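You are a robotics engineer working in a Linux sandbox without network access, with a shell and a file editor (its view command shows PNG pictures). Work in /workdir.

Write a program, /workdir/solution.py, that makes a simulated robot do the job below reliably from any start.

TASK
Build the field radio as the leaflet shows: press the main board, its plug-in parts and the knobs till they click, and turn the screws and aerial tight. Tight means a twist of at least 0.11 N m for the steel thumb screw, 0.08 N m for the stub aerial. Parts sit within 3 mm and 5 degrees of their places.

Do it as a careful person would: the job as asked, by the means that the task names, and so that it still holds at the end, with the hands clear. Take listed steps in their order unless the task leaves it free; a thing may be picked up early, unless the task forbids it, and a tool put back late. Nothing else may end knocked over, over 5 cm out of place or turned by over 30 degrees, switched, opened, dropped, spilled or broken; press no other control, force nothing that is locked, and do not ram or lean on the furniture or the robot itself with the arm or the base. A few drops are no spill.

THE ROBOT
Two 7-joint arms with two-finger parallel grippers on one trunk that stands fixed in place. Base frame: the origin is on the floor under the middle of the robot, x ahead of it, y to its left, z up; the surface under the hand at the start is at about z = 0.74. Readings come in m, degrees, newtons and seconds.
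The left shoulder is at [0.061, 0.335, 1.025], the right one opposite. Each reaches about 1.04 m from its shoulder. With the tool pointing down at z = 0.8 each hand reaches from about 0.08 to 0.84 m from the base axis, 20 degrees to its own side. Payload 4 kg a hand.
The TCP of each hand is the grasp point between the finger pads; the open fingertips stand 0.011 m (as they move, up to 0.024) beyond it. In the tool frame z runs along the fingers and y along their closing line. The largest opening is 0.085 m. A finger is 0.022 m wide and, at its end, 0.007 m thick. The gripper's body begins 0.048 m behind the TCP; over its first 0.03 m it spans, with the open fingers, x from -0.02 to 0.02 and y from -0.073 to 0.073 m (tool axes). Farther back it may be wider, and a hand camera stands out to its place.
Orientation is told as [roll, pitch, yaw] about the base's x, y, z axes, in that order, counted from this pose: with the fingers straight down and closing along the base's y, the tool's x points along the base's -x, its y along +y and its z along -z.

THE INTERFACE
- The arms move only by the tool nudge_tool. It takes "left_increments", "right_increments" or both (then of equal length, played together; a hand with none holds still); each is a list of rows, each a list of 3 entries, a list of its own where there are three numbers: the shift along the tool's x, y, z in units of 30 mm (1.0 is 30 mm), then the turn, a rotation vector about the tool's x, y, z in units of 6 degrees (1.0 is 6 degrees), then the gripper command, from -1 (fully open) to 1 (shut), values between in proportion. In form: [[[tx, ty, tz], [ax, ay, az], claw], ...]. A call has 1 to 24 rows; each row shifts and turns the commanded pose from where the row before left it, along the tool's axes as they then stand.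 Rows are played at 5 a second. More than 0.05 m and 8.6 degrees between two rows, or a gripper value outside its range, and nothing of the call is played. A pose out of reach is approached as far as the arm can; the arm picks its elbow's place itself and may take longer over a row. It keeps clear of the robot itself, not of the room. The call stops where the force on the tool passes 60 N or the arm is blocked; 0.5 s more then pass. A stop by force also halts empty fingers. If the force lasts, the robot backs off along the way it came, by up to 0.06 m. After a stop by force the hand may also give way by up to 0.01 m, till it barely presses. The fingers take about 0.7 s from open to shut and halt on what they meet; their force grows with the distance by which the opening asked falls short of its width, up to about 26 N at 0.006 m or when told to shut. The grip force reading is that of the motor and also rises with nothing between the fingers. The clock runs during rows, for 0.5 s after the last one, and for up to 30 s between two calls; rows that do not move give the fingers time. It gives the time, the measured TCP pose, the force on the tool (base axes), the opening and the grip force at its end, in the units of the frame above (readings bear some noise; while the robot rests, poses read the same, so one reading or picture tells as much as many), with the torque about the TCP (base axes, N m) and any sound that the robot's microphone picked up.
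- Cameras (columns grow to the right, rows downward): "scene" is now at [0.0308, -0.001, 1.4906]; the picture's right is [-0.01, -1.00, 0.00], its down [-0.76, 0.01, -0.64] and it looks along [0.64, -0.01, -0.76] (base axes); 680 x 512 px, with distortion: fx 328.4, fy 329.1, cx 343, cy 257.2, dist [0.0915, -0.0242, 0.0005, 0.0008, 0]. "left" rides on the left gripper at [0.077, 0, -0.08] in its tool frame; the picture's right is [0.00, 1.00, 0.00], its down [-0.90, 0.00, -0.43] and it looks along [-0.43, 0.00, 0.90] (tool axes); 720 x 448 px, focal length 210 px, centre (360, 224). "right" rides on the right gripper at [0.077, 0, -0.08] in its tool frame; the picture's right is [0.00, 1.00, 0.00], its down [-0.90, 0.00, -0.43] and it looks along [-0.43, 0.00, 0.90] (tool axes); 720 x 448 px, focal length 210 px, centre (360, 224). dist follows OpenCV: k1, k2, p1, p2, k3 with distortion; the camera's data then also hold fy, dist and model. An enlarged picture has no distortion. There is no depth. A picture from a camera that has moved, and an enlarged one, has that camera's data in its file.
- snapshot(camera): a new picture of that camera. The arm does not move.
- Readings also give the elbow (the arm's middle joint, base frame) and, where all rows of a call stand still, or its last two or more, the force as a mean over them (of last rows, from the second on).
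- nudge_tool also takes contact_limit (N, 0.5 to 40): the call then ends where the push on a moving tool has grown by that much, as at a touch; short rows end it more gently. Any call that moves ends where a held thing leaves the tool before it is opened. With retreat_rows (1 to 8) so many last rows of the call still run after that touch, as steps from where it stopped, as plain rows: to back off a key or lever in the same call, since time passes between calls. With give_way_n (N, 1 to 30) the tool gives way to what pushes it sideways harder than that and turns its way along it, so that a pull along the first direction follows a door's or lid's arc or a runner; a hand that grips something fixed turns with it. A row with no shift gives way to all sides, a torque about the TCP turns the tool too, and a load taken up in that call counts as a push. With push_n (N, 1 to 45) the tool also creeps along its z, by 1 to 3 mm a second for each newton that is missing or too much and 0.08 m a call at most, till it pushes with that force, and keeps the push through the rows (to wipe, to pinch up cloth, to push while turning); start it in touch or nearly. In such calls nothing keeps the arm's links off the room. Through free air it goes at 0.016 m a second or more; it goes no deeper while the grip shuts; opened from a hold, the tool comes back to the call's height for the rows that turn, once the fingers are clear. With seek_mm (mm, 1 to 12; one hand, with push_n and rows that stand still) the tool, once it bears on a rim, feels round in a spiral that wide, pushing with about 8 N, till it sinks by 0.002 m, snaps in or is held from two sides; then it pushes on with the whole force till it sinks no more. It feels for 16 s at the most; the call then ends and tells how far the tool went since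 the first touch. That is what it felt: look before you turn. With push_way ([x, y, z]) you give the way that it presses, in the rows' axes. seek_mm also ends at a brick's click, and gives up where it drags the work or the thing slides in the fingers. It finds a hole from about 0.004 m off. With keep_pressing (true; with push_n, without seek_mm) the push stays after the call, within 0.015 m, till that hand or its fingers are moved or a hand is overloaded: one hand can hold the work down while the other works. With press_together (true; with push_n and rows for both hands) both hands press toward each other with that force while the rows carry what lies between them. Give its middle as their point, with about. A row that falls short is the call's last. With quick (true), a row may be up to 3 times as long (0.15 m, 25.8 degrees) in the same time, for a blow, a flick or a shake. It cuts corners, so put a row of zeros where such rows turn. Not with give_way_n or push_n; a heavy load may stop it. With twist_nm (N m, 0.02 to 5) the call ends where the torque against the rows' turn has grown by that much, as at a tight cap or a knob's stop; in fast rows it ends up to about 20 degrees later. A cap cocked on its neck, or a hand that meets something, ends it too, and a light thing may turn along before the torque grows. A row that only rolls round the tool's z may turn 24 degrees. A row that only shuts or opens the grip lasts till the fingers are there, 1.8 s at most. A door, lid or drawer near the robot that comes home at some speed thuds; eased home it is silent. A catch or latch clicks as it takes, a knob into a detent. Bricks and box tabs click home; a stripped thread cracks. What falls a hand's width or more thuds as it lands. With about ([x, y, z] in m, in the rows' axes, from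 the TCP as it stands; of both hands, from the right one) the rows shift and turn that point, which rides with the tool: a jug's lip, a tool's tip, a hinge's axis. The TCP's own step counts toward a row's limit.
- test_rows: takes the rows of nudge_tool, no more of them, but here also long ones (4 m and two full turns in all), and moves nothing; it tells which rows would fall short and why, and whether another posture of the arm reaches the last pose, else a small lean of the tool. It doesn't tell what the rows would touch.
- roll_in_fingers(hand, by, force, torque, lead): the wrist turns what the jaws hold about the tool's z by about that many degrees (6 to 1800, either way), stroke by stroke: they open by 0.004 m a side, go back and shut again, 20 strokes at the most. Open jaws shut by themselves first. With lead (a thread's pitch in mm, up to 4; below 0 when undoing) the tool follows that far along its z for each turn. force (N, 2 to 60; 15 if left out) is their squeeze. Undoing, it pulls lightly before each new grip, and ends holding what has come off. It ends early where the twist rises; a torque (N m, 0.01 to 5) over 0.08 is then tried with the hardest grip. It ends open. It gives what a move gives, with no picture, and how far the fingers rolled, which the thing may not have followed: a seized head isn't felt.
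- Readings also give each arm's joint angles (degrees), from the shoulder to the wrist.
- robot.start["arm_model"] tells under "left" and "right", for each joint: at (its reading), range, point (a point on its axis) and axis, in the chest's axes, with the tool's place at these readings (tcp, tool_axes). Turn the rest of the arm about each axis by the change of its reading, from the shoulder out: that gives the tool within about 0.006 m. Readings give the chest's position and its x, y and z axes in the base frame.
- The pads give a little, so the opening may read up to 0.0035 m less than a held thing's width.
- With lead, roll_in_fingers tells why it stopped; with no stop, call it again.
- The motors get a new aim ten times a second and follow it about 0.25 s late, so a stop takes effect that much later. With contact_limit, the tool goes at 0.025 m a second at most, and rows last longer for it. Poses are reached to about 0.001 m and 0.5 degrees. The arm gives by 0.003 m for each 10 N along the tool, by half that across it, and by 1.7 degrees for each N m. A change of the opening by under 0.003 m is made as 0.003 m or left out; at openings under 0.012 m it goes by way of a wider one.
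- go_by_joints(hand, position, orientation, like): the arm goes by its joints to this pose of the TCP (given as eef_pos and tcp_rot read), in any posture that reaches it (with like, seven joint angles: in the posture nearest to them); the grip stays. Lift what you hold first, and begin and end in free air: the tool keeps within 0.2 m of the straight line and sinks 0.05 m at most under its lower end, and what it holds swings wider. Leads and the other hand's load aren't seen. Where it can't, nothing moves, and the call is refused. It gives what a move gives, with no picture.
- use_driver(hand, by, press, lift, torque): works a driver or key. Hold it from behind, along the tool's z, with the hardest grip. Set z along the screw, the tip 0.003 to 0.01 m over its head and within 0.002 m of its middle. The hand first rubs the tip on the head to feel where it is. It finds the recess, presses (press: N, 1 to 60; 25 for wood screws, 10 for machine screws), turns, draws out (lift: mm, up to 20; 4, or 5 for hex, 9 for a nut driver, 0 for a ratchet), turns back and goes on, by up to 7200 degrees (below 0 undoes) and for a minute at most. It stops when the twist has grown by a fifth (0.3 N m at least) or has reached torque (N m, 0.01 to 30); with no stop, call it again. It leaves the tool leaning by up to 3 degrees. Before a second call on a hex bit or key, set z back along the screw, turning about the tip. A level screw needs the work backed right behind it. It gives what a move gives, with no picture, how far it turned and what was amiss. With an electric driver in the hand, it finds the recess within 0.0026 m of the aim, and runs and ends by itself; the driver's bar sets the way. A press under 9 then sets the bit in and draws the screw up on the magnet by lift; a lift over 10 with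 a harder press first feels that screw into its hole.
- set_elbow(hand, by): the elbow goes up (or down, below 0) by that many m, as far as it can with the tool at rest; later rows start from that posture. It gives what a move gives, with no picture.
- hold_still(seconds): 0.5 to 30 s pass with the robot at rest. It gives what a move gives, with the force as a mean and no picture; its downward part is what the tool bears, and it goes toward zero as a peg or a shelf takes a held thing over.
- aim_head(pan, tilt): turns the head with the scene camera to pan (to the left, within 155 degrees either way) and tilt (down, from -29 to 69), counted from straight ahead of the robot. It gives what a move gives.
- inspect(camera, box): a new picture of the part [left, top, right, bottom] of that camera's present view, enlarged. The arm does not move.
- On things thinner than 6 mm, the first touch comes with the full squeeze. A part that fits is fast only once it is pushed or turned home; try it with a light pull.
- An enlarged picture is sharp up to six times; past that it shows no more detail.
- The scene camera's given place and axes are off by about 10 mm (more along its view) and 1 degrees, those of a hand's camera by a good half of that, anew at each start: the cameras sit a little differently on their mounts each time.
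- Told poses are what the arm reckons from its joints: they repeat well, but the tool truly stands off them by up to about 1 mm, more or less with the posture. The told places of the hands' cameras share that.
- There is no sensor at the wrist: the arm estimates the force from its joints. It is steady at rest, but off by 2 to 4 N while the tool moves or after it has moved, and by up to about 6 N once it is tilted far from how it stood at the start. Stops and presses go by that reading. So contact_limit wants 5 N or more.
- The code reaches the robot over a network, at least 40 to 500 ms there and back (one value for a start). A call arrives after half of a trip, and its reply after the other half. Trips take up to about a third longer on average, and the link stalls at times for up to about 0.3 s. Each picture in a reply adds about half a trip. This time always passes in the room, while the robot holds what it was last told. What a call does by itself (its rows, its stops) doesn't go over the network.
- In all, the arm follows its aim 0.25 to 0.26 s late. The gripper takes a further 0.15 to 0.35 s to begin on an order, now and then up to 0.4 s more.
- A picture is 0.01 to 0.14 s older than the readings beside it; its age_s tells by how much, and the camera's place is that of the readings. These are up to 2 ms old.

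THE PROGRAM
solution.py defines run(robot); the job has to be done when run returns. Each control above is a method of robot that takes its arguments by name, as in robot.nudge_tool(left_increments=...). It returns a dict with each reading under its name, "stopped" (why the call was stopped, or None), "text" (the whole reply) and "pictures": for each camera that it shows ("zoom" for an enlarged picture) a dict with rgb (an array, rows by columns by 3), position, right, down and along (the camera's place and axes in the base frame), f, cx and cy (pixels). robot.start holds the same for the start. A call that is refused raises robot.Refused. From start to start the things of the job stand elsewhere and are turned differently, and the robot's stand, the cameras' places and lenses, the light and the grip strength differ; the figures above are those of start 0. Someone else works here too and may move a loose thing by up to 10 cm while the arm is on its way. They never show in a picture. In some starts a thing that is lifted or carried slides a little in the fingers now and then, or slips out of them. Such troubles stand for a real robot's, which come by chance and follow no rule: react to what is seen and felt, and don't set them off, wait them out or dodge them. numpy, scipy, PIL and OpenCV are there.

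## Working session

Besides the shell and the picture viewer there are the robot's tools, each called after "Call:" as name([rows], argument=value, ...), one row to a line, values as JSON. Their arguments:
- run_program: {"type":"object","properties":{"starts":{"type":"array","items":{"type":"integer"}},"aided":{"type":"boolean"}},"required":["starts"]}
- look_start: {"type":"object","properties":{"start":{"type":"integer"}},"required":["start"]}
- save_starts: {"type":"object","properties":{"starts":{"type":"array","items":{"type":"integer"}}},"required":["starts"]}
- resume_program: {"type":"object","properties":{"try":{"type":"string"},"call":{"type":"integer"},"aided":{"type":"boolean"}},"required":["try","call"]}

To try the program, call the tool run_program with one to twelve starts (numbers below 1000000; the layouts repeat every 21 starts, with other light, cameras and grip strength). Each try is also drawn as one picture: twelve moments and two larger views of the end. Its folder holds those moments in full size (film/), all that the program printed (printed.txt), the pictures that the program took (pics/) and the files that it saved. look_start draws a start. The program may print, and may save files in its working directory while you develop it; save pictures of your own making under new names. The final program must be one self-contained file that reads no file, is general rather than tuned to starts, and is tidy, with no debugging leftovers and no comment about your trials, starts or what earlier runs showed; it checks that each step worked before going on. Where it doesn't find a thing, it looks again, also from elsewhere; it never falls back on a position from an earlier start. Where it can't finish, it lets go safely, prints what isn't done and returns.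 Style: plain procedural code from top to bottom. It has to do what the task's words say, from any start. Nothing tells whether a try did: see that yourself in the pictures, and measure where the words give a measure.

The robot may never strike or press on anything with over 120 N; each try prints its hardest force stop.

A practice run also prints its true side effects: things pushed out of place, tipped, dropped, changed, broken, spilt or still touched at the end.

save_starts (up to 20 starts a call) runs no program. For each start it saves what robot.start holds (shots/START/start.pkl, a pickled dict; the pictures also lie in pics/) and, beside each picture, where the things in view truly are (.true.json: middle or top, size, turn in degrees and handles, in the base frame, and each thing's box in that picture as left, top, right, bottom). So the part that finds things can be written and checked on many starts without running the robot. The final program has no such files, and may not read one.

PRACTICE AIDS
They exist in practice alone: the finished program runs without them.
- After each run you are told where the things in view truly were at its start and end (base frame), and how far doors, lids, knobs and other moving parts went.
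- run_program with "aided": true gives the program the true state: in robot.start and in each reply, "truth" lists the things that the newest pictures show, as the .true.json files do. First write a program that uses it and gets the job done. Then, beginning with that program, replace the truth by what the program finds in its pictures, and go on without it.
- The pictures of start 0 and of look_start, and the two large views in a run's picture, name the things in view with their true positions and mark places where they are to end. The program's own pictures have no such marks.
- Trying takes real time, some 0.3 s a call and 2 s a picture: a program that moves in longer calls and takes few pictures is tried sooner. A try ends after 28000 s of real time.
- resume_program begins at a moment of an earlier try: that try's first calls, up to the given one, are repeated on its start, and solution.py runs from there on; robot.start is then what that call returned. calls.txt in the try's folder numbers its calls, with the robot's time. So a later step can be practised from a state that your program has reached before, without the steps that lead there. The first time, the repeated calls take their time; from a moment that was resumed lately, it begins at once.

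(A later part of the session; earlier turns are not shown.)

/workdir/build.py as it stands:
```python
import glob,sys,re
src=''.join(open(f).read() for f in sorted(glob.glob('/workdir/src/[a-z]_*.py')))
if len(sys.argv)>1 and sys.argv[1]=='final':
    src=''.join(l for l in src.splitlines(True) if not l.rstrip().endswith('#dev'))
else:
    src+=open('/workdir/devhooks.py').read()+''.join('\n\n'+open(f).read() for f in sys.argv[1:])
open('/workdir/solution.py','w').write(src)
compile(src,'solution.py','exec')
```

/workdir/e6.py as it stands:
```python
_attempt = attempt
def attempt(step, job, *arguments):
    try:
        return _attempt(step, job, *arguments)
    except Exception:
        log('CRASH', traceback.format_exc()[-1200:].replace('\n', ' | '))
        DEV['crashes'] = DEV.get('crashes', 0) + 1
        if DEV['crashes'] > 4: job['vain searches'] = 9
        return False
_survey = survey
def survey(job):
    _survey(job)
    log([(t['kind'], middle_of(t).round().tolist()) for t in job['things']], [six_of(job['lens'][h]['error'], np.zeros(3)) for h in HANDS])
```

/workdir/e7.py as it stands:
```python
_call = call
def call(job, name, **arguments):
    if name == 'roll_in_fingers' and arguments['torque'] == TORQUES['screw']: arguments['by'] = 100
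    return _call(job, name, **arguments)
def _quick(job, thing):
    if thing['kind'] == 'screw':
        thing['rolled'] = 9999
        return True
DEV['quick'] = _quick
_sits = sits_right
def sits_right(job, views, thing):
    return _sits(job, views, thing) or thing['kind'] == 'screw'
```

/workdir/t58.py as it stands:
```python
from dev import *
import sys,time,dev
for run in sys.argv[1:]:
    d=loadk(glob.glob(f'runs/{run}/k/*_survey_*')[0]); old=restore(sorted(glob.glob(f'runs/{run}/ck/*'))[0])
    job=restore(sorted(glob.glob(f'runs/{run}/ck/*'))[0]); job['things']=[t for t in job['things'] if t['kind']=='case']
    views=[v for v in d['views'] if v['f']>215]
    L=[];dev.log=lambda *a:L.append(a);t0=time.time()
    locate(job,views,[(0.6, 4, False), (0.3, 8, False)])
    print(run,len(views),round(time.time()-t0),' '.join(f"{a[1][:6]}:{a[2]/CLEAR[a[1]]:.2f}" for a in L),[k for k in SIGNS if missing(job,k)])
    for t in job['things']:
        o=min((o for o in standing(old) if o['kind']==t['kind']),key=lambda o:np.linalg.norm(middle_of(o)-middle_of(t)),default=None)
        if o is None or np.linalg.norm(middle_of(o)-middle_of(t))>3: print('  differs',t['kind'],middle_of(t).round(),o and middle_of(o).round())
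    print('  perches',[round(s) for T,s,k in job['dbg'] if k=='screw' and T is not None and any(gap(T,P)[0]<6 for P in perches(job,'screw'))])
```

```bash
cd /workdir && cat src/f_scene.py
```

```text
# ---------------------------------------------------------------- finding the things

HOLDERS = [f'{kind} holder' for kind in ('tuner', 'processor', 'display', 'crystal', 'buzzer')]
COUNTS = {'screw': 4, 'knob': 3}
PLATES = ['lid', 'board']
UPRIGHT = ['case', 'bar'] + PLATES + HOLDERS

# Things are sought group by group, the most striking first; each shows itself by these materials, over this width.
GROUPS = [{'lid': (['olive'], 150)}, {'board': (['green'], 90)}, {'bar': (['black'], 120)},
          {'battery': (['orange', 'corners'], 45), 'display': (['screen', 'purple'], 35), 'processor': (['blue'], 35), 'tuner': (['red'], 30)},
          dict.fromkeys(HOLDERS, (['black', 'corners'], 22)), dict.fromkeys(['knob', 'buzzer', 'aerial'], (['black', 'corners'], 22)),
          {'shield': (['metal', 'corners'], 40), 'screw': (['metal', 'corners'], 22), 'crystal': (['metal', 'corners'], 22)}]
SIGNS = {'case': (['olive'], 150), **{kind: signs for group in GROUPS for kind, signs in group.items()}}

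# What each thing scores in clear view.
CLEAR = {'case': 700, 'lid': 600, 'board': 330, 'bar': 350, 'battery': 200, 'display': 190, 'processor': 190, 'tuner': 130, 'knob': 130,
         'buzzer': 95, 'aerial': 150, 'shield': 180, 'screw': 125, 'crystal': 75, **dict.fromkeys(HOLDERS, 180)}


def halved(plan):
    return plan[::2, ::2]


def doubled(plan):
    return cv2.resize(plan, PLAN_SIZE[::-1], interpolation=cv2.INTER_NEAREST)


def find_mat(views):
    """Roughly where the mat lies, or None."""
    blue = np.uint8(plan_view(views, 'mat', TABLE + 12) > 0.3)
    blue = cv2.morphologyEx(cv2.morphologyEx(blue, cv2.MORPH_OPEN, np.ones((3, 3))), cv2.MORPH_CLOSE, np.ones((25, 25)))
    outlines = cv2.findContours(blue, cv2.RETR_EXTERNAL, cv2.CHAIN_APPROX_SIMPLE)[0]
    if not outlines:
        return None
    corners = PLAN_CORNER + 2 * cv2.boxPoints(cv2.minAreaRect(max(outlines, key=cv2.contourArea)))[:, ::-1]
    short, long = sorted(np.diff(corners[:3], axis=0), key=np.linalg.norm)
    if np.abs(np.linalg.norm([long, short], axis=1) - MODELS['mat']['size'][:2]).max() > 50:
        return None
    return shift(*corners.mean(0), TABLE + 12) @ spin(np.degrees(np.arctan2(long[1], long[0])) % 180 - 180)


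def lay_ground(job, views, mat):
    """The table with the mat on it; wherever else the table isn't seen behind the mat's front edge, something tall is assumed."""
    ground = np.full(PLAN_SIZE, mat[2, 3] - 12, np.float32)
    cells, heights = imprint(MODELS['mat'], mat)
    ground[cells] = heights
    wood = cv2.morphologyEx(np.uint8(cv2.blur(plan_view(views, 'wood', TABLE), (3, 3)) > 0.02), cv2.MORPH_OPEN, np.ones((4, 4)))
    table = cv2.morphologyEx(wood | halved(padded(ground, 12) > mat[2, 3] - 6), cv2.MORPH_CLOSE, np.ones((3, 31)))
    table |= cv2.erode(cv2.dilate(table, np.ones((33, 33))), np.ones((65, 65)))
    job['bench'] = doubled(table) > 0
    job['bare mat'] = doubled(cv2.medianBlur(np.uint8(plan_view(views, 'mat', mat[2, 3]) > 0.2), 5)) > 0
    ground[~job['bench'] & (np.arange(PLAN_SIZE[0])[:, None] > cells[0].min() + 50)] += 300
    job['ground'], job['mat'] = ground, mat
    update_relief(job)


def spots_for(job, views, kind, count, on_top=False):
    """Places on the bench, or on top of the large things, that look as if this kind of thing might lie there."""
    materials, width = SIGNS[kind]
    level = job['mat'][2, 3] + (20 if kind in ['case'] + PLATES else 8)
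    area = job['bench'] & (padded(relief_of(job) - job['ground'], 1) < 1)
    if on_top:
        tops = relief_with(job, bases(job))
        area = padded(tops - job['ground'], 100 if kind in PLATES else 15) > 1
        level = np.median(tops[area & job['bench']]) + 8
    plan = np.mean([plan_view(views, name, level, 0) for name in materials], 0) * halved(area)
    return [np.r_[PLAN_CORNER + 2 * cell, level] for cell in peaks(plan, width / 2, count, 0.08)]


def fit_at(job, views, kind, spot):
    """The way a thing of this kind would best lie near a spot, with its score."""
    m, seen = MODELS[kind], views_of(views, spot, 4 if kind in ['bar'] + PLATES else 2)
    if len(seen) < min(2, len(views)):
        return None, -np.inf
    poses = attitudes(m, kind in UPRIGHT)
    floors = relief_with(job, bases(job))[cells_of(spot + grid(span(20, 5), span(20, 5), [0]))]
    floors = np.r_[floors[floors < TABLE + 100], [TABLE] * bool(floors.max() >= TABLE + 100)]
    if m['size'][0] > 100:
        poses = shift(*spot[:2], min(floors.max(), job['mat'][2, 3]) + 10 * (kind in PLATES)) @ poses
        fits = [home_in(seen, m, best_of(seen, m, poses, grid(span(40, 5), span(40, 5), [0]), 4, 1, 0)[0], 14)]
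        if kind in PLATES and fits[0][1] < CLEAR[kind] and (job['searches'] or named(job, kind)):
            fits.append(find_tipped(seen, m, np.r_[spot[:2], job['mat'][2, 3] + m['size'][2] / 2 + 26]))
        return max(fits, key=lambda fit: fit[1])
    around = span(max(9, 0.36 * m['size'].max()), 3)
    levels = 6 * np.unique(np.round(np.r_[floors - floors.min(), 6] / 6))
    if kind in UPRIGHT:
        rough = best_of(seen, m, shift(*spot[:2], job['mat'][2, 3]) @ poses, grid(around, around, [0]), 1.5, 8, 2.5)
        return polish(seen, m, rough, (3, 3, 1, 1, 1, 8))
    rough = best_of(seen, m, shift(*spot[:2], floors.min()) @ poses, grid(around, around, levels), 1.5, 8, 2.5)
    poses = (rough[:, None] @ about(turn(grid(*[span(9, 9)] * 3)), m['middle'])).reshape(-1, 4, 4)
    return polish(seen, m, best_of(seen, m, poses, grid(*[span(3, 1.5)] * 3), 0.8, 5, 1.5), (3, 3, 3, 10, 10, 10))


def perches(job, kind):
    """The poses in which screws stand in the bar."""
    bars = [thing for thing in standing(job) if thing['kind'] == 'bar' and kind == 'screw']
    return [bar['pose'] @ shift(x, 0, 3) for bar in bars for x in BAR_HOLES]


def unlikely(job, kind, T):
    """Whether a thing at this pose would share its room with another one, or was looked for there in vain."""
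    m = MODELS[kind]
    points, middle = apply(T, m['faces'][:, 0]), apply(T, m['middle'])
    for thing in standing(job):
        other, local = thing['model'], apply(inverse(thing['pose']), points)
        if np.linalg.norm(middle_of(thing) - middle) < np.linalg.norm(other['size'] + m['size']) / 2:
            large = other['size'].max() > 100
            if np.mean(inside(other, local, 0.3) if large else depth_in(planes_of(ConvexHull(other['corners'])), local) > -0.5) > 0.2:
                return True
    return any(kind == other and np.linalg.norm(middle - place) < 10 for other, place in job['mistaken'])


def lost(job, kind):
    held = [load[0] for load in job['held'].values() if load]
    return [thing for thing in named(job, kind) if thing['pose'] is None and not any(thing is other for other in held)]


def strayed(job, kind):
    """The lost things that haven't been looked for where they were last seen."""
    return [thing for thing in lost(job, kind) if thing['last seen'] is not None]


def missing(job, kind):
    return COUNTS.get(kind, 1) - len(named(job, kind)) + len(lost(job, kind))


def note(job, kind, T):
    if not lost(job, kind):
        job['things'].append(new_thing(kind, None))
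    thing = lost(job, kind)[0]
    put(thing, T)
    return thing


def without(views, things):
    """Copies of the views in which these things and the fingers tell nothing."""
    views = [dict(view) for view in views]
    for view in views:
        mask_fingers(view)
        for thing in things:
            blank(view, thing['model']['solids'], thing['pose'])
    return views


def locate(job, views, passes):
    """Finds in the views those things whose places aren't known.

    Each pass has the least share of a clear score that it accepts, how many spots more it tries, and whether it looks on top of things.
    """
    fits, plain = {}, without(views, [])
    for least, spare, on_top in passes:
        views = without(views, standing(job, *bases(job) * on_top))
        for group in GROUPS:
            kinds = [kind for kind in group if missing(job, kind) and (kind in SEATS or not on_top)]
            found = []
            for kind in kinds:
                alike = sum(missing(job, other) for other in kinds if SIGNS[other] == SIGNS[kind])
                for spot in spots_for(job, views, kind, alike + alike // 2 + spare, on_top):
                    if (kind, *spot) not in fits:
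                        fits[kind, *spot] = fit_at(job, views, kind, spot)
                    found.append((*fits[kind, *spot], kind))
                found += [(*polish(seen, MODELS[kind], [T], (1, 1, 1, 1, 1, 1)), kind)
                          for T in perches(job, kind) if (seen := views_of(plain, T[:3, 3]))]
            for T, score, kind in sorted(found, key=lambda item: -item[1] / CLEAR[item[2]]):
                if score > least * CLEAR[kind] and missing(job, kind) and not unlikely(job, kind, T):
                    note(job, kind, T)
                    log('located', kind, round(score), apply(T, MODELS[kind]['middle']).round(), round(float(angle_between(T[:3, 2], Z))), on_top) #dev
                    for view in views:
                        blank(view, MODELS[kind]['solids'], T)
            job['dbg'] = job.get('dbg', []) + found #dev
    update_relief(job)


# ---------------------------------------------------------------- calibrating the hand cameras on the case

MOUNT_SPREAD = np.array([4, 4, 7, 0.5, 0.5, 0.5])
ARM_SPREAD = np.array([0.3, 0.3, 0.3, 0.05, 0.05, 0.05])
CASE_POINTS = box(200, 100, 3, 36)
PAD_POINTS = box(22, 85, -20, 8)


def remounted(view, error):
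    return {**view, 'pose': view['tool'] @ MOUNT @ error}


def sighting(view, T, points):
    """Where a view shows these points of a fitted model, and how finely."""
    return project(view, apply(T, points)), scale_at(view, T[:3, 3])


def mount_from(views, sightings, case, fingers=None):
    """The camera's mounting error and the case's pose that agree best with the sightings of the case and the pads."""
    def misfit(x):
        error, T, slips = step_of(x[:6]), case @ step_of(x[6:12]), x[12:].reshape(-1, 6)
        parts = [x[:6] / MOUNT_SPREAD, [(T[2, 3] - TABLE - 12) / 3], T[:2, 2] / 0.002, np.ravel(slips / ARM_SPREAD)]
        for view, slip, (uv, scale) in zip(views, slips, sightings):
            truly = remounted({**view, 'tool': view['tool'] @ step_of(slip)}, error)
            parts.append(np.ravel(project(truly, apply(T, CASE_POINTS)) - uv) / scale / 0.25)
        if fingers:
            view, (uv, scale) = fingers
            parts.append(np.ravel(project(remounted(view, error), apply(view['tool'], PAD_POINTS)) - uv) / scale / 0.2)
        return np.concatenate(parts)

    x = least_squares(misfit, np.zeros(12 + 6 * len(views)), loss='soft_l1').x
    return step_of(x[:6]), case @ step_of(x[6:12])


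def fit_pads(view):
    view = {**view, 'mask': np.zeros_like(view['mask'])}
    pads, tool = model(pad_solids(view['opening'])), view['tool']
    ray = unit(tool[:3, 3] - view['pose'][:3, 3])
    poses = (pose(np.outer(span(4.5, 0.75), ray))[:, None] @ tool @ spin(span(1.5, 0.5))).reshape(-1, 4, 4)
    rough = best_of([view], pads, poses, grid(span(4, 0.5), span(4, 0.5), [0]) @ view['pose'][:3, :3].T, 0.4, 5, 0.8)
    return view, sighting(view, best_fit([view], pads, [tool, *rough], (1, 1, 1, 0.5, 0.5, 0.5), (0.6, 0.4, 0.4)), PAD_POINTS)


def calibrate(views, fingers, case):
    """The mounting error of a hand's camera and the pose of the case, from views of the case and one of the open pads."""
    m, spread = MODELS['case'], (2, 2, 3, 1, 1, 1)
    fits = [settle([view], m, home_in([view], m, case, 28)[0], spread) for view in views]
    sightings = [sighting(view, T, CASE_POINTS) for view, T in zip(views, fits)]
    error, case = mount_from(views, sightings, case)
    for _ in range(2):
        pads = fit_pads(remounted(fingers, error))
        moved = [remounted(view, error) for view in views]
        fits = [best_fit([new], m, [case, new['pose'] @ inverse(old['pose']) @ T], spread) for old, new, T in zip(views, moved, fits)]
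        views = moved
        error, case = mount_from(views, [sighting(view, T, CASE_POINTS) for view, T in zip(views, fits)], case, pads)
    log('calibrated', [round(support([remounted(view, error)], m, case, 0.4), 2) for view in views], [round(support([view], m, T, 0.4), 2) for view, T in zip(views, fits)]) #dev
    return error, case


# ---------------------------------------------------------------- the survey

def wide_picture(job, hand, shot=None):
    shot = shot or call(job, 'snapshot', camera=hand)['pictures'][hand]
    return view_of(job, hand, shot, np.r_[camera_pose(shot)[:2, 3], TABLE])


def aim(job, hand, eye, tilt, yaw=180):
    """Puts the camera at the eye, with the fingers turned by a yaw and pointing ahead by some tilt."""
    axes = turn((0, -tilt, 0)) @ spin(yaw) @ DOWN
    take_turn(job, hand)
    set_claw(job, hand, 85)
    travel(job, hand, pose(eye - apply(axes, MOUNT[:3, 3])) @ axes)


def find_case(job):
    """Maps the bench and finds the case on it, roughly."""
    views = [wide_picture(job, hand, job['now'].get('pictures', {}).get(hand)) for hand in HANDS]
    for side in (100, 300, 0, None):
        mat = find_mat(views)
        if mat is not None:
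            lay_ground(job, views, mat)
            fits = [fit_at(job, [view], 'case', spot) for view in views for spot in spots_for(job, [view], 'case', 3)]
            T, score = max(fits, key=lambda fit: fit[1], default=(None, 0))
            keep('find_case', views, fits=fits) #dev
            if score > 0.55 * CLEAR['case']:
                return views, T
        if side is None:
            raise Trouble('the case is not to be seen')
        views = []
        for hand in HANDS:
            aim(job, hand, (520, SIDE[hand] * side, 1150), 35)
            views.append(wide_picture(job, hand))


def calibrate_on(job, hand, case):
    """Learns how a hand's camera is mounted by viewing the case from three sides; gives the case's pose."""
    middle, points = case[:3, 3], apply(case, box(230, 130, 0, 40))
    eyes = [(middle + apply(spin(way), (away, 0, 215)), away / 100) for way in range(0, 360, 45) for away in (90, 160, 240)]
    before = look(job, hand, eyes, points, 100)
    aim(job, hand, middle + (-90, 50 * SIDE[hand], 260), 20)
    front, fingers = picture(job, hand, points), picture(job, hand, apply(tool_of(job, hand), box(30, 110, -35, 20)))
    views = [view for view in (front, before, look(job, hand, eyes, points, -100)) if view]
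    case = max((home_in([front], MODELS['case'], case @ spin(way), 28) for way in (0, 180)), key=lambda fit: fit[1])[0]
    job['lens'][hand]['error'], case = calibrate(views, fingers, case)
    keep('calibrate', views + [fingers], case=case, error=job['lens'][hand]['error']) #dev
    return case


def strips(job, hand, middle=0.0, width=1000.0):
    """Close views, from two sides, of that part of a band across the bench which lies on the hand's side."""
    x, y, z = job['mat'][:3, 3]
    views = []
    for ahead, tilt, stagger, order in ((-150, 0, 0.5, 1), (65, 15, 0, -1)):
        lanes = y + 185 * (np.arange(-3, 4) + (stagger + 0.3 * job['searches']) % 1)
        lanes = lanes[(np.abs(lanes - y - middle) < width / 2) & ((lanes > 0) == (hand == 'left'))]
        for lane in sorted(lanes, key=lambda lane: order * abs(lane)):
            aim(job, hand, (x + ahead, lane + 40 * SIDE[hand], z + 285), tilt, -90 * SIDE[hand])
            views += [picture(job, hand, (x, lane, z) + box(250, 205, 0, 0, half)) for half in (-105, 115)]
    return views


def survey(job):
    job['things'].clear()
    wide, rough = find_case(job)
    case = note(job, 'case', rough)
    job['ground'] = np.maximum(job['ground'], TABLE + 90)
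    update_relief(job)
    views = []
    for hand in HANDS:
        put(case, calibrate_on(job, hand, case['pose']))
        wide = [remounted(view, job['lens'][view['hand']]['error']) for view in wide] + [wide_picture(job, hand)]
        views += strips(job, hand)
    level = case['pose'][2, 3]
    mat = home_in(wide[-2:], MODELS['mat'], pose((*job['mat'][:2, 3], level), job['mat'][:3, :3]), 14)[0]
    lay_ground(job, wide + views, shift(*mat[:2, 3], level) @ spin(rotvec_of(mat)[2]))
    case['seat'], job['radio'] = pose(), case['model']
    locate(job, views, [(0.6, 4, False), (0.3, 8, False)])
    keep('survey', wide + views, mat=job['mat'], case=case['pose']) #dev


def search(job, kind):
    """Looks for a missing thing round where it was last seen, or else all over the bench."""
    count, band = missing(job, kind), (0, 1150)
    passes = [(0.6, 4, False), (0.45, 8, False), (0.55, 10, True), (0.3, 8, False), (0.35, 16, True)]
    for thing in strayed(job, kind)[:1]:
        band, passes, thing['last seen'] = (thing['last seen'][1] - job['mat'][1, 3], 400), passes[:3], None
    job['searches'] += 1
    views = [view for hand in HANDS for view in strips(job, hand, *band)]
    keep('search', views, kind=kind, state=state_of(job)) #dev
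    locate(job, views, passes)
    job['vain searches'] = (job['vain searches'] + 1) * (missing(job, kind) == count)
    if job['vain searches'] > 1:
        job['mistaken'].clear()
    if job['vain searches']:
        raise Trouble(f'the {kind} is not to be seen')
```

```bash
cd /workdir && export OMP_NUM_THREADS=1 OPENBLAS_NUM_THREADS=1 && python build.py e6.py e7.py && ls runs | tail -30 | tr '\n' ' ' && (timeout 550 python t58.py 020_start24 020_start27 020_start28 020_start35 > o1.txt 2>&1 & timeout 550 python t58.py 020_start36 020_start37 020_start38 020_start40 > o2.txt 2>&1; wait; cat o1.txt o2.txt)
```

```text
013_start13 013_start4 013_start5 013_start9 014_start1 014_start13 014_start5 014_start9 015_start21 015_start23 015_start25 015_start39 019_start23 019_start24 019_start27 019_start28 019_start29 019_start31 019_start32 019_start33 020_start24 020_start27 020_start28 020_start35 020_start36 020_start37 020_start38 020_start40 021_start28 022_start28 Traceback (most recent call last):
  File "/workdir/t58.py", line 8, in <module>
    locate(job,views,[(0.6, 4, False), (0.3, 8, False)])
    ~~~~~~^^^^^^^^^^^^^^^^^^^^^^^^^^^^^^^^^^^^^^^^^^^^^^
  File "/workdir/src/f_scene.py", line 162, in locate
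    fits[kind, *spot] = fit_at(job, views, kind, spot)
                        ~~~~~~^^^^^^^^^^^^^^^^^^^^^^^^
  File "/workdir/src/f_scene.py", line 82, in fit_at
    fits = [home_in(seen, m, best_of(seen, m, poses, grid(span(40, 5), span(40, 5), [0]), 4, 1, 0)[0], 14)]
                             ~~~~~~~^^^^^^^^^^^^^^^^^^^^^^^^^^^^^^^^^^^^^^^^^^^^^^^^^^^^^^^^^^^^^^
  File "/workdir/src/d_search.py", line 213, in best_of
    table = scores(views, m, poses, offsets, slack)
  File "/workdir/src/d_search.py", line 182, in scores
    points, ways, layers, weights = (np.array(a)[which] for a in zip(*(aspect(m, sight) for sight in sights)))
                                                                 ~~~^^^^^^^^^^^^^^^^^^^^^^^^^^^^^^^^^^^^^^^^^
  File "/workdir/src/d_search.py", line 182, in <genexpr>
    points, ways, layers, weights = (np.array(a)[which] for a in zip(*(aspect(m, sight) for sight in sights)))
                                                                       ~~~~~~^^^^^^^^^^
  File "/workdir/src/d_search.py", line 92, in aspect
    point, tangent = m['edges'][visible_edges(m, eye), :2].transpose(1, 0, 2)
                                ~~~~~~~~~~~~~^^^^^^^^
  File "/workdir/src/a_geometry.py", line 231, in visible_edges
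    seen[seen] = ~hidden_by(m, point[seen], eye)
                  ~~~~~~~~~^^^^^^^^^^^^^^^^^^^^^
  File "/workdir/src/a_geometry.py", line 218, in hidden_by
    t0, t1 = crossing(outer, points[i], eye, grow)
             ~~~~~~~~^^^^^^^^^^^^^^^^^^^^^^^^^^^^^
TypeError: crossing() missing 1 required positional argument: 'yaws'
Traceback (most recent call last):
  File "/workdir/t58.py", line 8, in <module>
    locate(job,views,[(0.6, 4, False), (0.3, 8, False)])
    ~~~~~~^^^^^^^^^^^^^^^^^^^^^^^^^^^^^^^^^^^^^^^^^^^^^^
  File "/workdir/src/f_scene.py", line 162, in locate
    fits[kind, *spot] = fit_at(job, views, kind, spot)
                        ~~~~~~^^^^^^^^^^^^^^^^^^^^^^^^
  File "/workdir/src/f_scene.py", line 82, in fit_at
    fits = [home_in(seen, m, best_of(seen, m, poses, grid(span(40, 5), span(40, 5), [0]), 4, 1, 0)[0], 14)]
                             ~~~~~~~^^^^^^^^^^^^^^^^^^^^^^^^^^^^^^^^^^^^^^^^^^^^^^^^^^^^^^^^^^^^^^
  File "/workdir/src/d_search.py", line 213, in best_of
    table = scores(views, m, poses, offsets, slack)
  File "/workdir/src/d_search.py", line 182, in scores
    points, ways, layers, weights = (np.array(a)[which] for a in zip(*(aspect(m, sight) for sight in sights)))
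                                                                 ~~~^^^^^^^^^^^^^^^^^^^^^^^^^^^^^^^^^^^^^^^^^
  File "/workdir/src/d_search.py", line 182, in <genexpr>
    points, ways, layers, weights = (np.array(a)[which] for a in zip(*(aspect(m, sight) for sight in sights)))
                                                                       ~~~~~~^^^^^^^^^^
  File "/workdir/src/d_search.py", line 92, in aspect
    point, tangent = m['edges'][visible_edges(m, eye), :2].transpose(1, 0, 2)
                                ~~~~~~~~~~~~~^^^^^^^^
  File "/workdir/src/a_geometry.py", line 231, in visible_edges
    seen[seen] = ~hidden_by(m, point[seen], eye)
                  ~~~~~~~~~^^^^^^^^^^^^^^^^^^^^^
  File "/workdir/src/a_geometry.py", line 218, in hidden_by
    t0, t1 = crossing(outer, points[i], eye, grow)
             ~~~~~~~~^^^^^^^^^^^^^^^^^^^^^^^^^^^^^
TypeError: crossing() missing 1 required positional argument: 'yaws'
```

```bash
cd /workdir && export OMP_NUM_THREADS=1 OPENBLAS_NUM_THREADS=1 && cat build.py && grep -n "crossing" src/*.py
```

```text
import glob,sys,re
src=''.join(open(f).read() for f in sorted(glob.glob('/workdir/src/[a-z]_*.py')))
if len(sys.argv)>1 and sys.argv[1]=='final':
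    src=''.join(l for l in src.splitlines(True) if not l.rstrip().endswith('#dev'))
else:
    src+=open('/workdir/devhooks.py').read()+''.join('\n\n'+open(f).read() for f in sys.argv[1:])
open('/workdir/solution.py','w').write(src)
compile(src,'solution.py','exec')
src/a_geometry.py:202:def crossing(planes, points, eye, grow):
src/a_geometry.py:218:            t0, t1 = crossing(outer, points[i], eye, grow)
src/a_geometry.py:221:                h0, h1 = crossing(inner, points[i], eye, -grow)
src/d_world.py:20:def upright_crossing(planes, xy):
src/d_world.py:33:        bottom, top = upright_crossing(outer @ inverse(T) - (0, 0, 0, 0.3), xy)
src/d_world.py:35:            floor, rim = upright_crossing(inner @ inverse(T) + (0, 0, 0, 0.2), xy)
src/e_robot.py:146:def crossing(hand, A, B, tilts, yaws):
src/e_robot.py:159:def crossings(job, hand, A, B):
src/e_robot.py:164:    ways = [crossing(hand, A, B, tilts, (first, first + sweep)) for sweep in (short, short - np.copysign(360, short))]
src/e_robot.py:206:        for way in crossings(job, hand, A, B) * (joints_of(job, hand)[5] > 0):
```

```bash
cd /workdir && export OMP_NUM_THREADS=1 OPENBLAS_NUM_THREADS=1 && sed -i 's/\bcrossings(/passages(/g; s/\bcrossing(/passage(/g' src/e_robot.py && cat > lint.py <<'E'
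import ast,glob,builtins,symtable,collections,re
src=''.join(open(f).read() for f in sorted(glob.glob('/workdir/src/[a-z]_*.py')))
src=''.join(l for l in src.splitlines(True) if not l.rstrip().endswith('#dev'))
tree=ast.parse(src)
defs=collections.Counter()
for n in tree.body:
    if isinstance(n,(ast.FunctionDef,ast.ClassDef)): defs[n.name]+=1
    elif isinstance(n,ast.Assign):
        for t in n.targets:
            for x in ast.walk(t):
                if isinstance(x,ast.Name) and isinstance(x.ctx,ast.Store): defs[x.id]+=1
    elif isinstance(n,(ast.Import,ast.ImportFrom)):
        for a in n.names: defs[a.asname or a.name]+=1
print('duplicates',[k for k,v in defs.items() if v>1])
used=collections.Counter()
def walk(t,path):
    for s in t.get_symbols():
        nm=s.get_name()
        if s.is_referenced() and (s.is_global() or t.get_type()=='module' or str(t.get_type()).endswith('MODULE')):
            used[nm]+=1
            if nm not in defs and not hasattr(builtins,nm) and path: print('undefined',nm,path)
        if path and s.is_local() and nm in defs and (s.is_assigned() or s.is_parameter()): shadows.append((path[-1],nm))
        if path and s.is_local() and not s.is_referenced() and nm!='_' and not nm.startswith('.'):
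            if not any(nm in [x.get_name() for x in c.get_symbols()] or any(nm in [x.get_name() for x in d.get_symbols()] for d in c.get_children()) for c in t.get_children()): print('unused local',nm,path)
    for c in t.get_children(): walk(c,path+[c.get_name()])
shadows=[]
walk(symtable.symtable(src,'s','exec'),[])
print('unused',[k for k in defs if not used[k]])
print('shadows',shadows)
print('lines',src.count('\n'),'longest',max(map(len,src.splitlines())))
E
python lint.py; python build.py e6.py e7.py; (timeout 550 python t58.py 020_start24 020_start27 020_start28 020_start35 > o1.txt 2>&1 & timeout 550 python t58.py 020_start36 020_start37 020_start38 020_start40 > o2.txt 2>&1; wait; cat o1.txt o2.txt)
```

```text
duplicates []
unused local outline ['prism']
unused local w ['box']
unused local d ['box']
unused local x ['box']
unused local y ['box']
unused local near ['wedge']
unused local far ['wedge']
unused local d ['wedge']
unused local x ['wedge']
unused local x ['lathe']
unused local y ['lathe']
unused local a ['lathe']
unused local octant ['rounded']
unused local points ['inside']
unused local grow ['inside']
unused local outline ['slab']
unused local side ['slab']
unused local tip ['pad_solids']
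unused local outline ['pad_solids']
unused local layer ['pad_solids']
unused local back ['finger_solids']
unused local knuckle ['finger_solids']
unused local link ['finger_solids']
unused local spacing ['gripper_points', 'skin']
unused local x ['refine', 'errors']
unused local m ['support']
unused local T ['support']
unused local frame ['settle']
unused local disc ['edge_maps']
unused local weights ['scores']
unused local maps ['scores']
unused local cells ['scores']
unused local m ['polish']
unused local spread ['polish']
unused local but ['standing']
unused local kind ['named']
unused local job ['passages']
unused local hand ['passages']
unused local angle ['paced']
unused local views ['spots_for']
unused local level ['spots_for']
unused local kind ['perches']
unused local held ['lost']
unused local plain ['locate']
unused local seen ['locate']
unused local m ['calibrate']
unused local spread ['calibrate']
unused local band ['search']
unused local relief ['resting_places']
unused local free ['fit_lying']
unused local level ['fit_lying']
unused local view ['fit_lying']
unused local plug ['look_at_plug']
unused local taken ['free_seats']
unused local closed ['on_show']
unused local screens ['sits_right']
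unused local points ['review']
unused local hand ['review']
unused local side ['review']
unused local job ['handiest']
unused local tools ['handiest']
unused local extra ['handiest']
unused local poses ['secure', 'lambda']
unused local job ['work_left']
unused ['run']
shadows [('hidden_by', 'blocked'), ('match_edges', 'grid'), ('match_edges', 'strips'), ('aspect', 'inside'), ('rows_of', 'move'), ('camera_pose', 'picture'), ('look_pose', 'shown'), ('cheapest_route', 'finish'), ('cheapest_route', 'grip'), ('look_at_plug', 'plug')]
lines 2484 longest 192
020_start24 22 44 lid:1.50 board:1.54 bar:1.31 displa:1.24 proces:1.14 tuner:1.14 batter:1.10 displa:1.01 proces:0.87 crysta:0.79 buzzer:0.71 tuner :0.68 knob:1.22 knob:1.22 knob:1.15 buzzer:0.98 aerial:0.69 shield:1.40 screw:1.33 crysta:1.27 screw:1.24 screw:1.23 screw:1.22 []
  perches [18, -6, 10, 22]
020_start27 22 44 lid:1.50 board:1.57 bar:1.25 tuner:1.15 proces:1.14 batter:1.10 displa:1.05 displa:1.01 proces:0.87 crysta:0.78 tuner :0.73 buzzer:0.71 knob:1.18 knob:1.15 buzzer:1.07 knob:1.03 aerial:0.74 screw:1.38 screw:1.34 screw:1.25 screw:0.94 crysta:0.85 shield:0.59 []
  perches [15, -1, 12, 28]
020_start28 22 44 lid:1.33 board:1.57 bar:1.27 displa:1.39 batter:1.19 proces:1.06 tuner:0.90 displa:1.08 proces:0.94 crysta:0.85 buzzer:0.76 tuner :0.75 buzzer:1.05 knob:0.98 aerial:0.88 knob:0.88 screw:1.33 screw:1.21 shield:1.08 screw:0.98 crysta:0.96 screw:0.89 knob:0.43 []
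  differs crystal holder [ 795. -117.  760.] [ 720. -181.  759.]
  differs tuner holder [ 721. -181.  759.] [ 795. -116.  760.]
  perches [32, -2, 6, 33]
020_start35 22 37 lid:1.30 board:1.41 bar:1.23 tuner:1.31 batter:1.03 proces:0.91 displa:0.85 displa:1.03 proces:0.79 crysta:0.78 buzzer:0.70 tuner :0.63 knob:1.08 knob:1.08 knob:0.88 buzzer:0.82 aerial:0.67 crysta:1.32 screw:1.22 screw:1.15 screw:1.13 screw:1.12 shield:0.82 []
  perches [17, 20, 7, 24]
020_start36 22 46 lid:1.47 board:1.67 bar:1.49 tuner:1.18 proces:1.09 displa:1.02 batter:1.00 displa:1.02 proces:0.91 crysta:0.81 buzzer:0.72 tuner :0.71 knob:1.17 buzzer:1.13 knob:1.12 knob:0.92 aerial:0.70 screw:1.34 screw:1.28 screw:1.28 crysta:1.13 shield:1.07 screw:1.06 []
  differs crystal holder [ 795. -166.  759.] [ 720. -230.  759.]
  differs tuner holder [ 721. -230.  758.] [ 795. -166.  759.]
  perches [24, 15, 8, 31]
020_start37 22 43 lid:1.55 board:1.61 bar:1.23 tuner:1.36 proces:1.08 displa:0.99 batter:0.99 displa:0.93 proces:0.87 crysta:0.79 tuner :0.75 knob:1.15 knob:1.08 buzzer:1.01 knob:0.89 aerial:0.64 crysta:1.36 shield:1.27 screw:1.23 screw:1.23 screw:1.06 screw:1.03 buzzer:0.49 []
  perches [24, 16, 17, 33]
020_start38 22 46 lid:1.42 board:1.54 bar:1.51 displa:1.31 proces:1.24 tuner:0.77 displa:1.06 proces:0.91 tuner :0.83 buzzer:0.75 crysta:0.68 buzzer:0.98 knob:0.97 knob:0.83 knob:0.82 aerial:0.79 shield:1.26 screw:1.22 screw:1.19 screw:1.07 crysta:1.04 screw:1.02 batter:0.59 []
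  differs processor holder [ 797. -134.  756.] [ 793. -134.  758.]
  perches [26, 19, 6, 11]
020_start40 22 45 lid:1.43 board:1.57 bar:1.38 tuner:1.28 proces:1.07 displa:1.05 batter:0.92 displa:1.02 proces:0.94 crysta:0.86 tuner :0.83 buzzer:0.77 knob:1.09 knob:0.95 knob:0.86 buzzer:0.85 aerial:0.79 screw:1.23 screw:1.15 screw:1.14 shield:1.03 screw:0.88 crysta:0.76 []
  differs processor [ 846. -266.  763.] [ 848. -265.  760.]
  differs crystal [ 852. -127.  761.] [ 855. -127.  756.]
  perches [12, -2, 6, 14]
```

```bash
cd /workdir && cat src/b_models.py src/d_world.py
```

```text
# ---------------------------------------------------------------- the radio's parts (mm; x to the right, y to the back)

CORNERS = [(-100, 50), (100, 50), (-100, -50), (100, -50)]
SHAFTS = [(-58, -38), (-8, -38), (42, -38)]
BOARD_HOLES = [(-74, -23), (-74, 23), (74, -23), (74, 23)]
BOARD_AT = (-12, 10)
BAY_AT = (87, 0)
STUD_AT = (82, 8)
BAR_HOLES = (-90, -30, 30, 90)


def case_solids():
    solids = [solid(box(220, 120, 0, 36), 'olive', box(214, 114, 3, 36)),
              solid(box(31.4, 53.4, 3, 11, *BAY_AT), 'black', box(27.4, 49.4, 3, 11, *BAY_AT))]
    solids += [solid(rod(14, 3, 36, x, y), 'olive', rod(6.4, 20, 36, x, y)) for x, y in CORNERS]
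    for x, y in np.sign(CORNERS):
        solids += [solid(box(8, 30, 0, 13, 114.3 * x, 53.3 * y), 'wood'), solid(box(22, 8, 0, 13, 99 * x, 64.3 * y), 'wood')]
    for x, y in SHAFTS:
        solids += [solid(rod(15.2, 3, 21, x, y), 'metal'), solid(lathe([(6, 21), (6, 50), (4.4, 51)], x, y), 'metal')]
    for x, y in BOARD_HOLES:
        x, y = x + BOARD_AT[0], y + BOARD_AT[1]
        solids += [solid(rod(7.2, 3, 9, x, y), 'metal'), solid(lathe([(3.7, 9), (3.7, 14), (1.7, 15)], x, y), 'metal')]
    return solids


def board_solids():
    top = 1.6
    solids = [solid(box(160, 56, 0, top), 'green'),
              solid(box(34.4, 44.4, top, 5.5, -52, 0), 'metal', box(30.6, 40.6, top, 5.5, -52, 0)),
              solid(wedge(21, 13, 11.7, top, 9.6, -52), 'red', wedge(15.5, 10.5, 7.5, top, 9.6, -52)),
              solid(wedge(23.5, 16.5, 12.7, top, 9.6, -18), 'blue', wedge(18.3, 13.7, 8.5, top, 9.6, -18)),
              solid(box(11.7, 17.7, top, 9.6, 5), 'grey', box(7.5, 13.5, top, 9.6, 5)),
              solid(box(11.7, 11.7, top, 9.6, 25), 'black', box(7.5, 7.5, top, 9.6, 25)),
              solid(wedge(31, 22, 11.7, top, 9.6, 56), 'purple', wedge(25.5, 19.5, 7.5, top, 9.6, 56))]
    return solids + [solid(rod(4.5, top - 0.05, top, x, y), 'hole') for x, y in BOARD_HOLES]


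def lid_solids():
    top = 7
    solids = [solid(box(220, 120, 4, top), 'olive', box(34, 22, 4, top, 44, 10)),
              solid(rounded(85, 12.2, 25.5, 37, 2.5, -21, 10), 'black'),
              solid(apply(shift(*STUD_AT) @ spin(30), rod(13.4, top, 10, sides=6)), 'brass'), solid(rod(6, 10, 17, *STUD_AT), 'metal')]
    solids += [solid(rod(9, top, 25, x, 10), 'olive') for x in (-56, 14)]
    solids += [solid(rod(7, top - 0.05, top, x, y), 'hole') for x, y in CORNERS]
    return solids + [solid(rod(9, top - 0.05, top, x, y), 'hole') for x, y in SHAFTS]


def plug(near, far, d):
    return solid(np.vstack([wedge(near - 1.3, far - 1.3, d - 1.3, 0, 0), wedge(near, far, d, 1, 7)]), 'black')


def holder(w, d):
    return model([solid(box(w + 10, d + 10, 0, 12), 'black', box(w + 2, d + 2, 0, 12))], fold=2)


MODELS = {
    'mat': model([solid(box(860, 340, -12, 0), 'mat')], 6),
    'bar': model([solid(box(200, 20, 0, 12), 'black')] + [solid(rod(7, 11.95, 12, x), 'hole') for x in BAR_HOLES], 1.5, 2),
    'tuner holder': holder(15, 7),
    'processor holder': holder(18, 8),
    'display holder': holder(25, 7),
    'crystal holder': holder(7, 13),
    'buzzer holder': holder(7, 7),
    'case': model(case_solids(), 2.5),
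    'board': model(board_solids(), 1.5),
    'lid': model(lid_solids(), 2.5),
    'tuner': model([plug(15, 10, 7), solid(box(21, 30, 7, 8.6), 'red'),
                    solid(box(14.7, 18, 8.6, 15.6), 'metal')],
                   dots=[(1.2, 12.7, 8.6), (6.3, 12.7, 8.6), (-8.1, 12.6, 8.6), (8.1, 10.8, 8.6), (-8.1, 10.6, 8.6)]),
    'processor': model([plug(18, 13, 8), solid(box(24, 40, 7, 8.6), 'blue'),
                        solid(box(16, 16, 8.6, 11, 0, 8), 'black'), solid(box(18, 9, 8.6, 16.6, 0, -12), 'black')]),
    'display': model([plug(25, 19, 7), solid(box(38, 28, 7, 8.6), 'purple'),
                      solid(box(34, 22, 8.6, 17.6), 'black'), solid(box(29, 15, 17.6, 17.8), 'screen')],
                     dots=[(2, 11.8, 8.6), (16.4, -11.9, 8.6)]),
    'crystal': model([plug(7, 7, 13), solid(rounded(13, 21, 7, 16, 2), 'metal')], fold=2, usual=(70, 90)),
    'buzzer': model([plug(7, 7, 7), solid(lathe([(15, 7), (15, 17.4), (14, 18)]), 'black'),
                     solid(rod(2.8, 18, 18.1), 'brass')], fold=4, usual=(0, 90, 180), dots=[(0, 0, 18.1)]),
    'battery': model([solid(rounded(26, 48, 0, 18, 2.5), 'orange'), solid(rounded(26.1, 16.3 + 5, -0.05, 18.05, 2.5).clip((-99, -8.15, -99), (99, 8.15, 99)), 'black')], fold=2, usual=(0, 90)),
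    'shield': model([solid(box(30, 40, 0, 21), 'metal', box(28, 38, 0, 20))], fold=2,
                    dots=[(x, y, 21) for x in (-8, 0, 8) for y in (-12, -4, 4, 12)]),
    'screw': model([solid(lathe([(4, 0), (6, 1), (6, 9)]), 'steel'), solid(rod(11.6, 9, 15), 'steel'),
                    solid(lathe([(18.8, 15), (20, 15.6), (20, 24.4), (18.8, 25)]), 'steel', ribbed=True)], fold=ROUND, usual=(0, 65, 90)),
    'knob': model([solid(lathe([(22.3, 0), (22.3, 15), (19, 17)]), 'black', rod(8, 0, 12), True), solid(rod(15.2, 17, 17.1), 'metal')], fold=ROUND, usual=(0, 90, 180)),
    'aerial': model([solid(rod(15, 0, 11.5), 'brass'), solid(lathe([(14, 11.5), (14, 45), (9, 92), (7, 95)]), 'black')], 1.5, ROUND),
}

# A thin mast could slip between the points by which the hand is checked for collisions, so it gets a wider berth.
BULK = {**MODELS, 'aerial': model([solid(lathe([(15, 0), (15, 20), (30, 55), (30, 99)]), 'black')], 5)}


# ---------------------------------------------------------------- the gripper (tool frame)

def fingertip(opening):
    """How far the fingertips stand beyond the TCP."""
    return np.sqrt(57.5 ** 2 - (opening / 2 - 5.5) ** 2) - 33.1


def slab(half_width, outline, side=1):
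    """A plate of the finger linkage, from its (y, z) outline."""
    return np.array([(x, side * y, z) for x in (-half_width, half_width) for y, z in outline])


def pad_solids(opening):
    tip = fingertip(opening)
    outline = [(side * x, tip - z) for side in (-1, 1) for x, z in ((11, 37.5), (11, 5), (10.3, 2.5), (8.5, 0.7), (6, 0))]
    return [solid(np.array([(x, side * (opening / 2 + y), z) for x, z in outline for y in layer]), material)
            for side in (-1, 1) for layer, material in (((0, 1.5), 'black'), ((1.5, 7), 'grey'))]


def finger_solids(opening):
    y, z = opening / 2, fingertip(opening)
    crank = np.radians(45.6 * (1 - opening / 85) - 7)
    cy, cz = 30.6 + 31.7 * np.cos(crank), -83.5 + 31.7 * np.sin(crank)
    back = [(y + 7, z - 5), (y + 11, z - 5), (y + 13.5, z - 10), (y + 14, z - 38), (y + 7, z - 38)]
    knuckle = [(y + 1, z - 46), (y + 3, z - 39), (y + 13, z - 38), (y + 15, z - 45), (20, -82), (6, -78)]
    link = [(y + 12, z - 34), (y + 28, z - 44), (y + 33, z - 51), (cy + 7, cz), (cy, cz - 7), (25, -90)]
    return [solid(slab(half, outline, side), 'black') for side in (-1, 1)
            for half, outline in ((7.5, back), (19.5, knuckle), (16, link))]


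def body_solids():
    return [solid(box(60, 50, -80, -62), 'black'), solid(rod(78, -150, -72, sides=16), 'black'),
            solid(rod(94, -355, -145, sides=16), 'white'), solid(box(34, 30, -114, -78, 84), 'black'),
            solid(box(50, 14, -125, -95, 55), 'black'), solid(box(30, 36, -132, -83, -47), 'black'),
            solid(box(50, 94, -205, -140, 62), 'white')]


@functools.cache
def gripper_points(opening):
    """Points on the fingers' ends (closely set) and on the rest of the hand, for collision checks."""
    def skin(solids, spacing):
        return np.vstack([s['hull'].points for s in solids] + [edge_samples(s['hull'], spacing)[:, 0] for s in solids]
                         + [face_samples(s['hull'], 1.5 * spacing)[:, 0] for s in solids])

    def thinned(points, cell):
        return points[np.unique(np.round(points / cell), axis=0, return_index=True)[1]]

    fingers = finger_solids(opening)
    near = thinned(skin(pad_solids(opening) + fingers[::3], 2.5), 1.5)
    far = thinned(skin(fingers[1::3] + fingers[2::3], 7), 6)
    return near[near[:, 2] > fingertip(opening) - 30], np.vstack([far, thinned(skin(body_solids(), 14), 10)])


# ---------------------------------------------------------------- the relief: how high things stand, per square mm

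TABLE = 740
PLAN_CORNER = np.array([250, -800])
PLAN_SIZE = (850, 1750)


def cells_of(points):
    cell = (np.asarray(points)[..., :2] - PLAN_CORNER + 0.5).astype(int)
    return cell[..., 0].clip(0, PLAN_SIZE[0] - 1), cell[..., 1].clip(0, PLAN_SIZE[1] - 1)


def clearance(relief, points):
    """How far the lowest of the points stays above the relief."""
    return (points[..., 2] - relief[cells_of(points)]).min(-1)


def upright_crossing(planes, xy):
    """The heights between which plumb lines run inside a convex shape."""
    slope = np.where(np.abs(planes[:, 2]) < 1e-6, 1e-6, planes[:, 2])
    z = -(xy @ planes[:, :2].T + planes[:, 3]) / slope
    return np.where(slope < 0, z, -np.inf).max(1), np.where(slope > 0, z, np.inf).min(1)


def imprint(m, T):
    """The cells under a model, with the height of its top over each."""
    parts = []
    for s, (outer, inner, _, _) in zip(m['solids'], m['shapes']):
        corners = apply(T, s['hull'].points)[:, :2]
        xy = grid(*(np.arange(np.floor(low), high + 1) for low, high in zip(corners.min(0), corners.max(0))))
        bottom, top = upright_crossing(outer @ inverse(T) - (0, 0, 0, 0.3), xy)
        if inner is not None:
            floor, rim = upright_crossing(inner @ inverse(T) + (0, 0, 0, 0.2), xy)
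            top = np.where((floor < rim) & (rim > top - 0.7), floor - 0.6, top)
        parts.append(np.c_[xy, top][top > bottom])
    points = np.vstack(parts)
    return cells_of(points), points[:, 2].astype(np.float32) - 0.3


def new_thing(kind, T):
    thing = {'kind': kind, 'model': MODELS[kind], 'seat': None, 'clicked': False, 'fast': False, 'last seen': None,
             'plug seen': False, 'pads read': False, 'reversed': False, 'rolled': 0, 'misses': 0, 'misfits': 0, 'troubles': 0}
    put(thing, T)
    return thing


def put(thing, T):
    """Notes where a thing is; None while it is in a hand or lost."""
    thing['pose'] = T
    thing['imprint'] = None if T is None else imprint(BULK[thing['kind']], T)


def lose(thing, point):
    """Notes that a thing is no longer where it was, but may be near a point."""
    put(thing, None)
    thing.update({'last seen': point, 'seat': None, 'fast': False, 'plug seen': False})


def dismiss(job, thing):
    """Notes that a thing was mistaken for being where it is noted."""
    job['mistaken'].append((thing['kind'], middle_of(thing)))
    lose(thing, middle_of(thing))


def middle_of(thing):
    return apply(thing['pose'], thing['model']['middle'])


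def standing(job, *but):
    return [thing for thing in job['things'] if thing['pose'] is not None and not any(thing is other for other in but)]


def named(job, kind):
    return [thing for thing in job['things'] if thing['kind'] == kind]


def fitted(job):
    return [thing for thing in job['things'] if thing['seat'] is not None]


def bases(job):
    """The things on which a small part might come to lie."""
    return [thing for thing in standing(job) if thing['seat'] is not None or thing['model']['size'][0] > 100]


def relief_with(job, things):
    relief = job['ground'].copy()
    for thing in things:
        np.maximum.at(relief, *thing['imprint'])
    return relief


def relief_of(job, *but):
    return relief_with(job, standing(job, *but))


def padded(relief, by):
    return cv2.dilate(relief, cv2.getStructuringElement(cv2.MORPH_ELLIPSE, (2 * by + 1,) * 2))


def update_relief(job):
    job['padded relief'] = padded(np.maximum(relief_of(job), job['ground'] + 12), 12)
```

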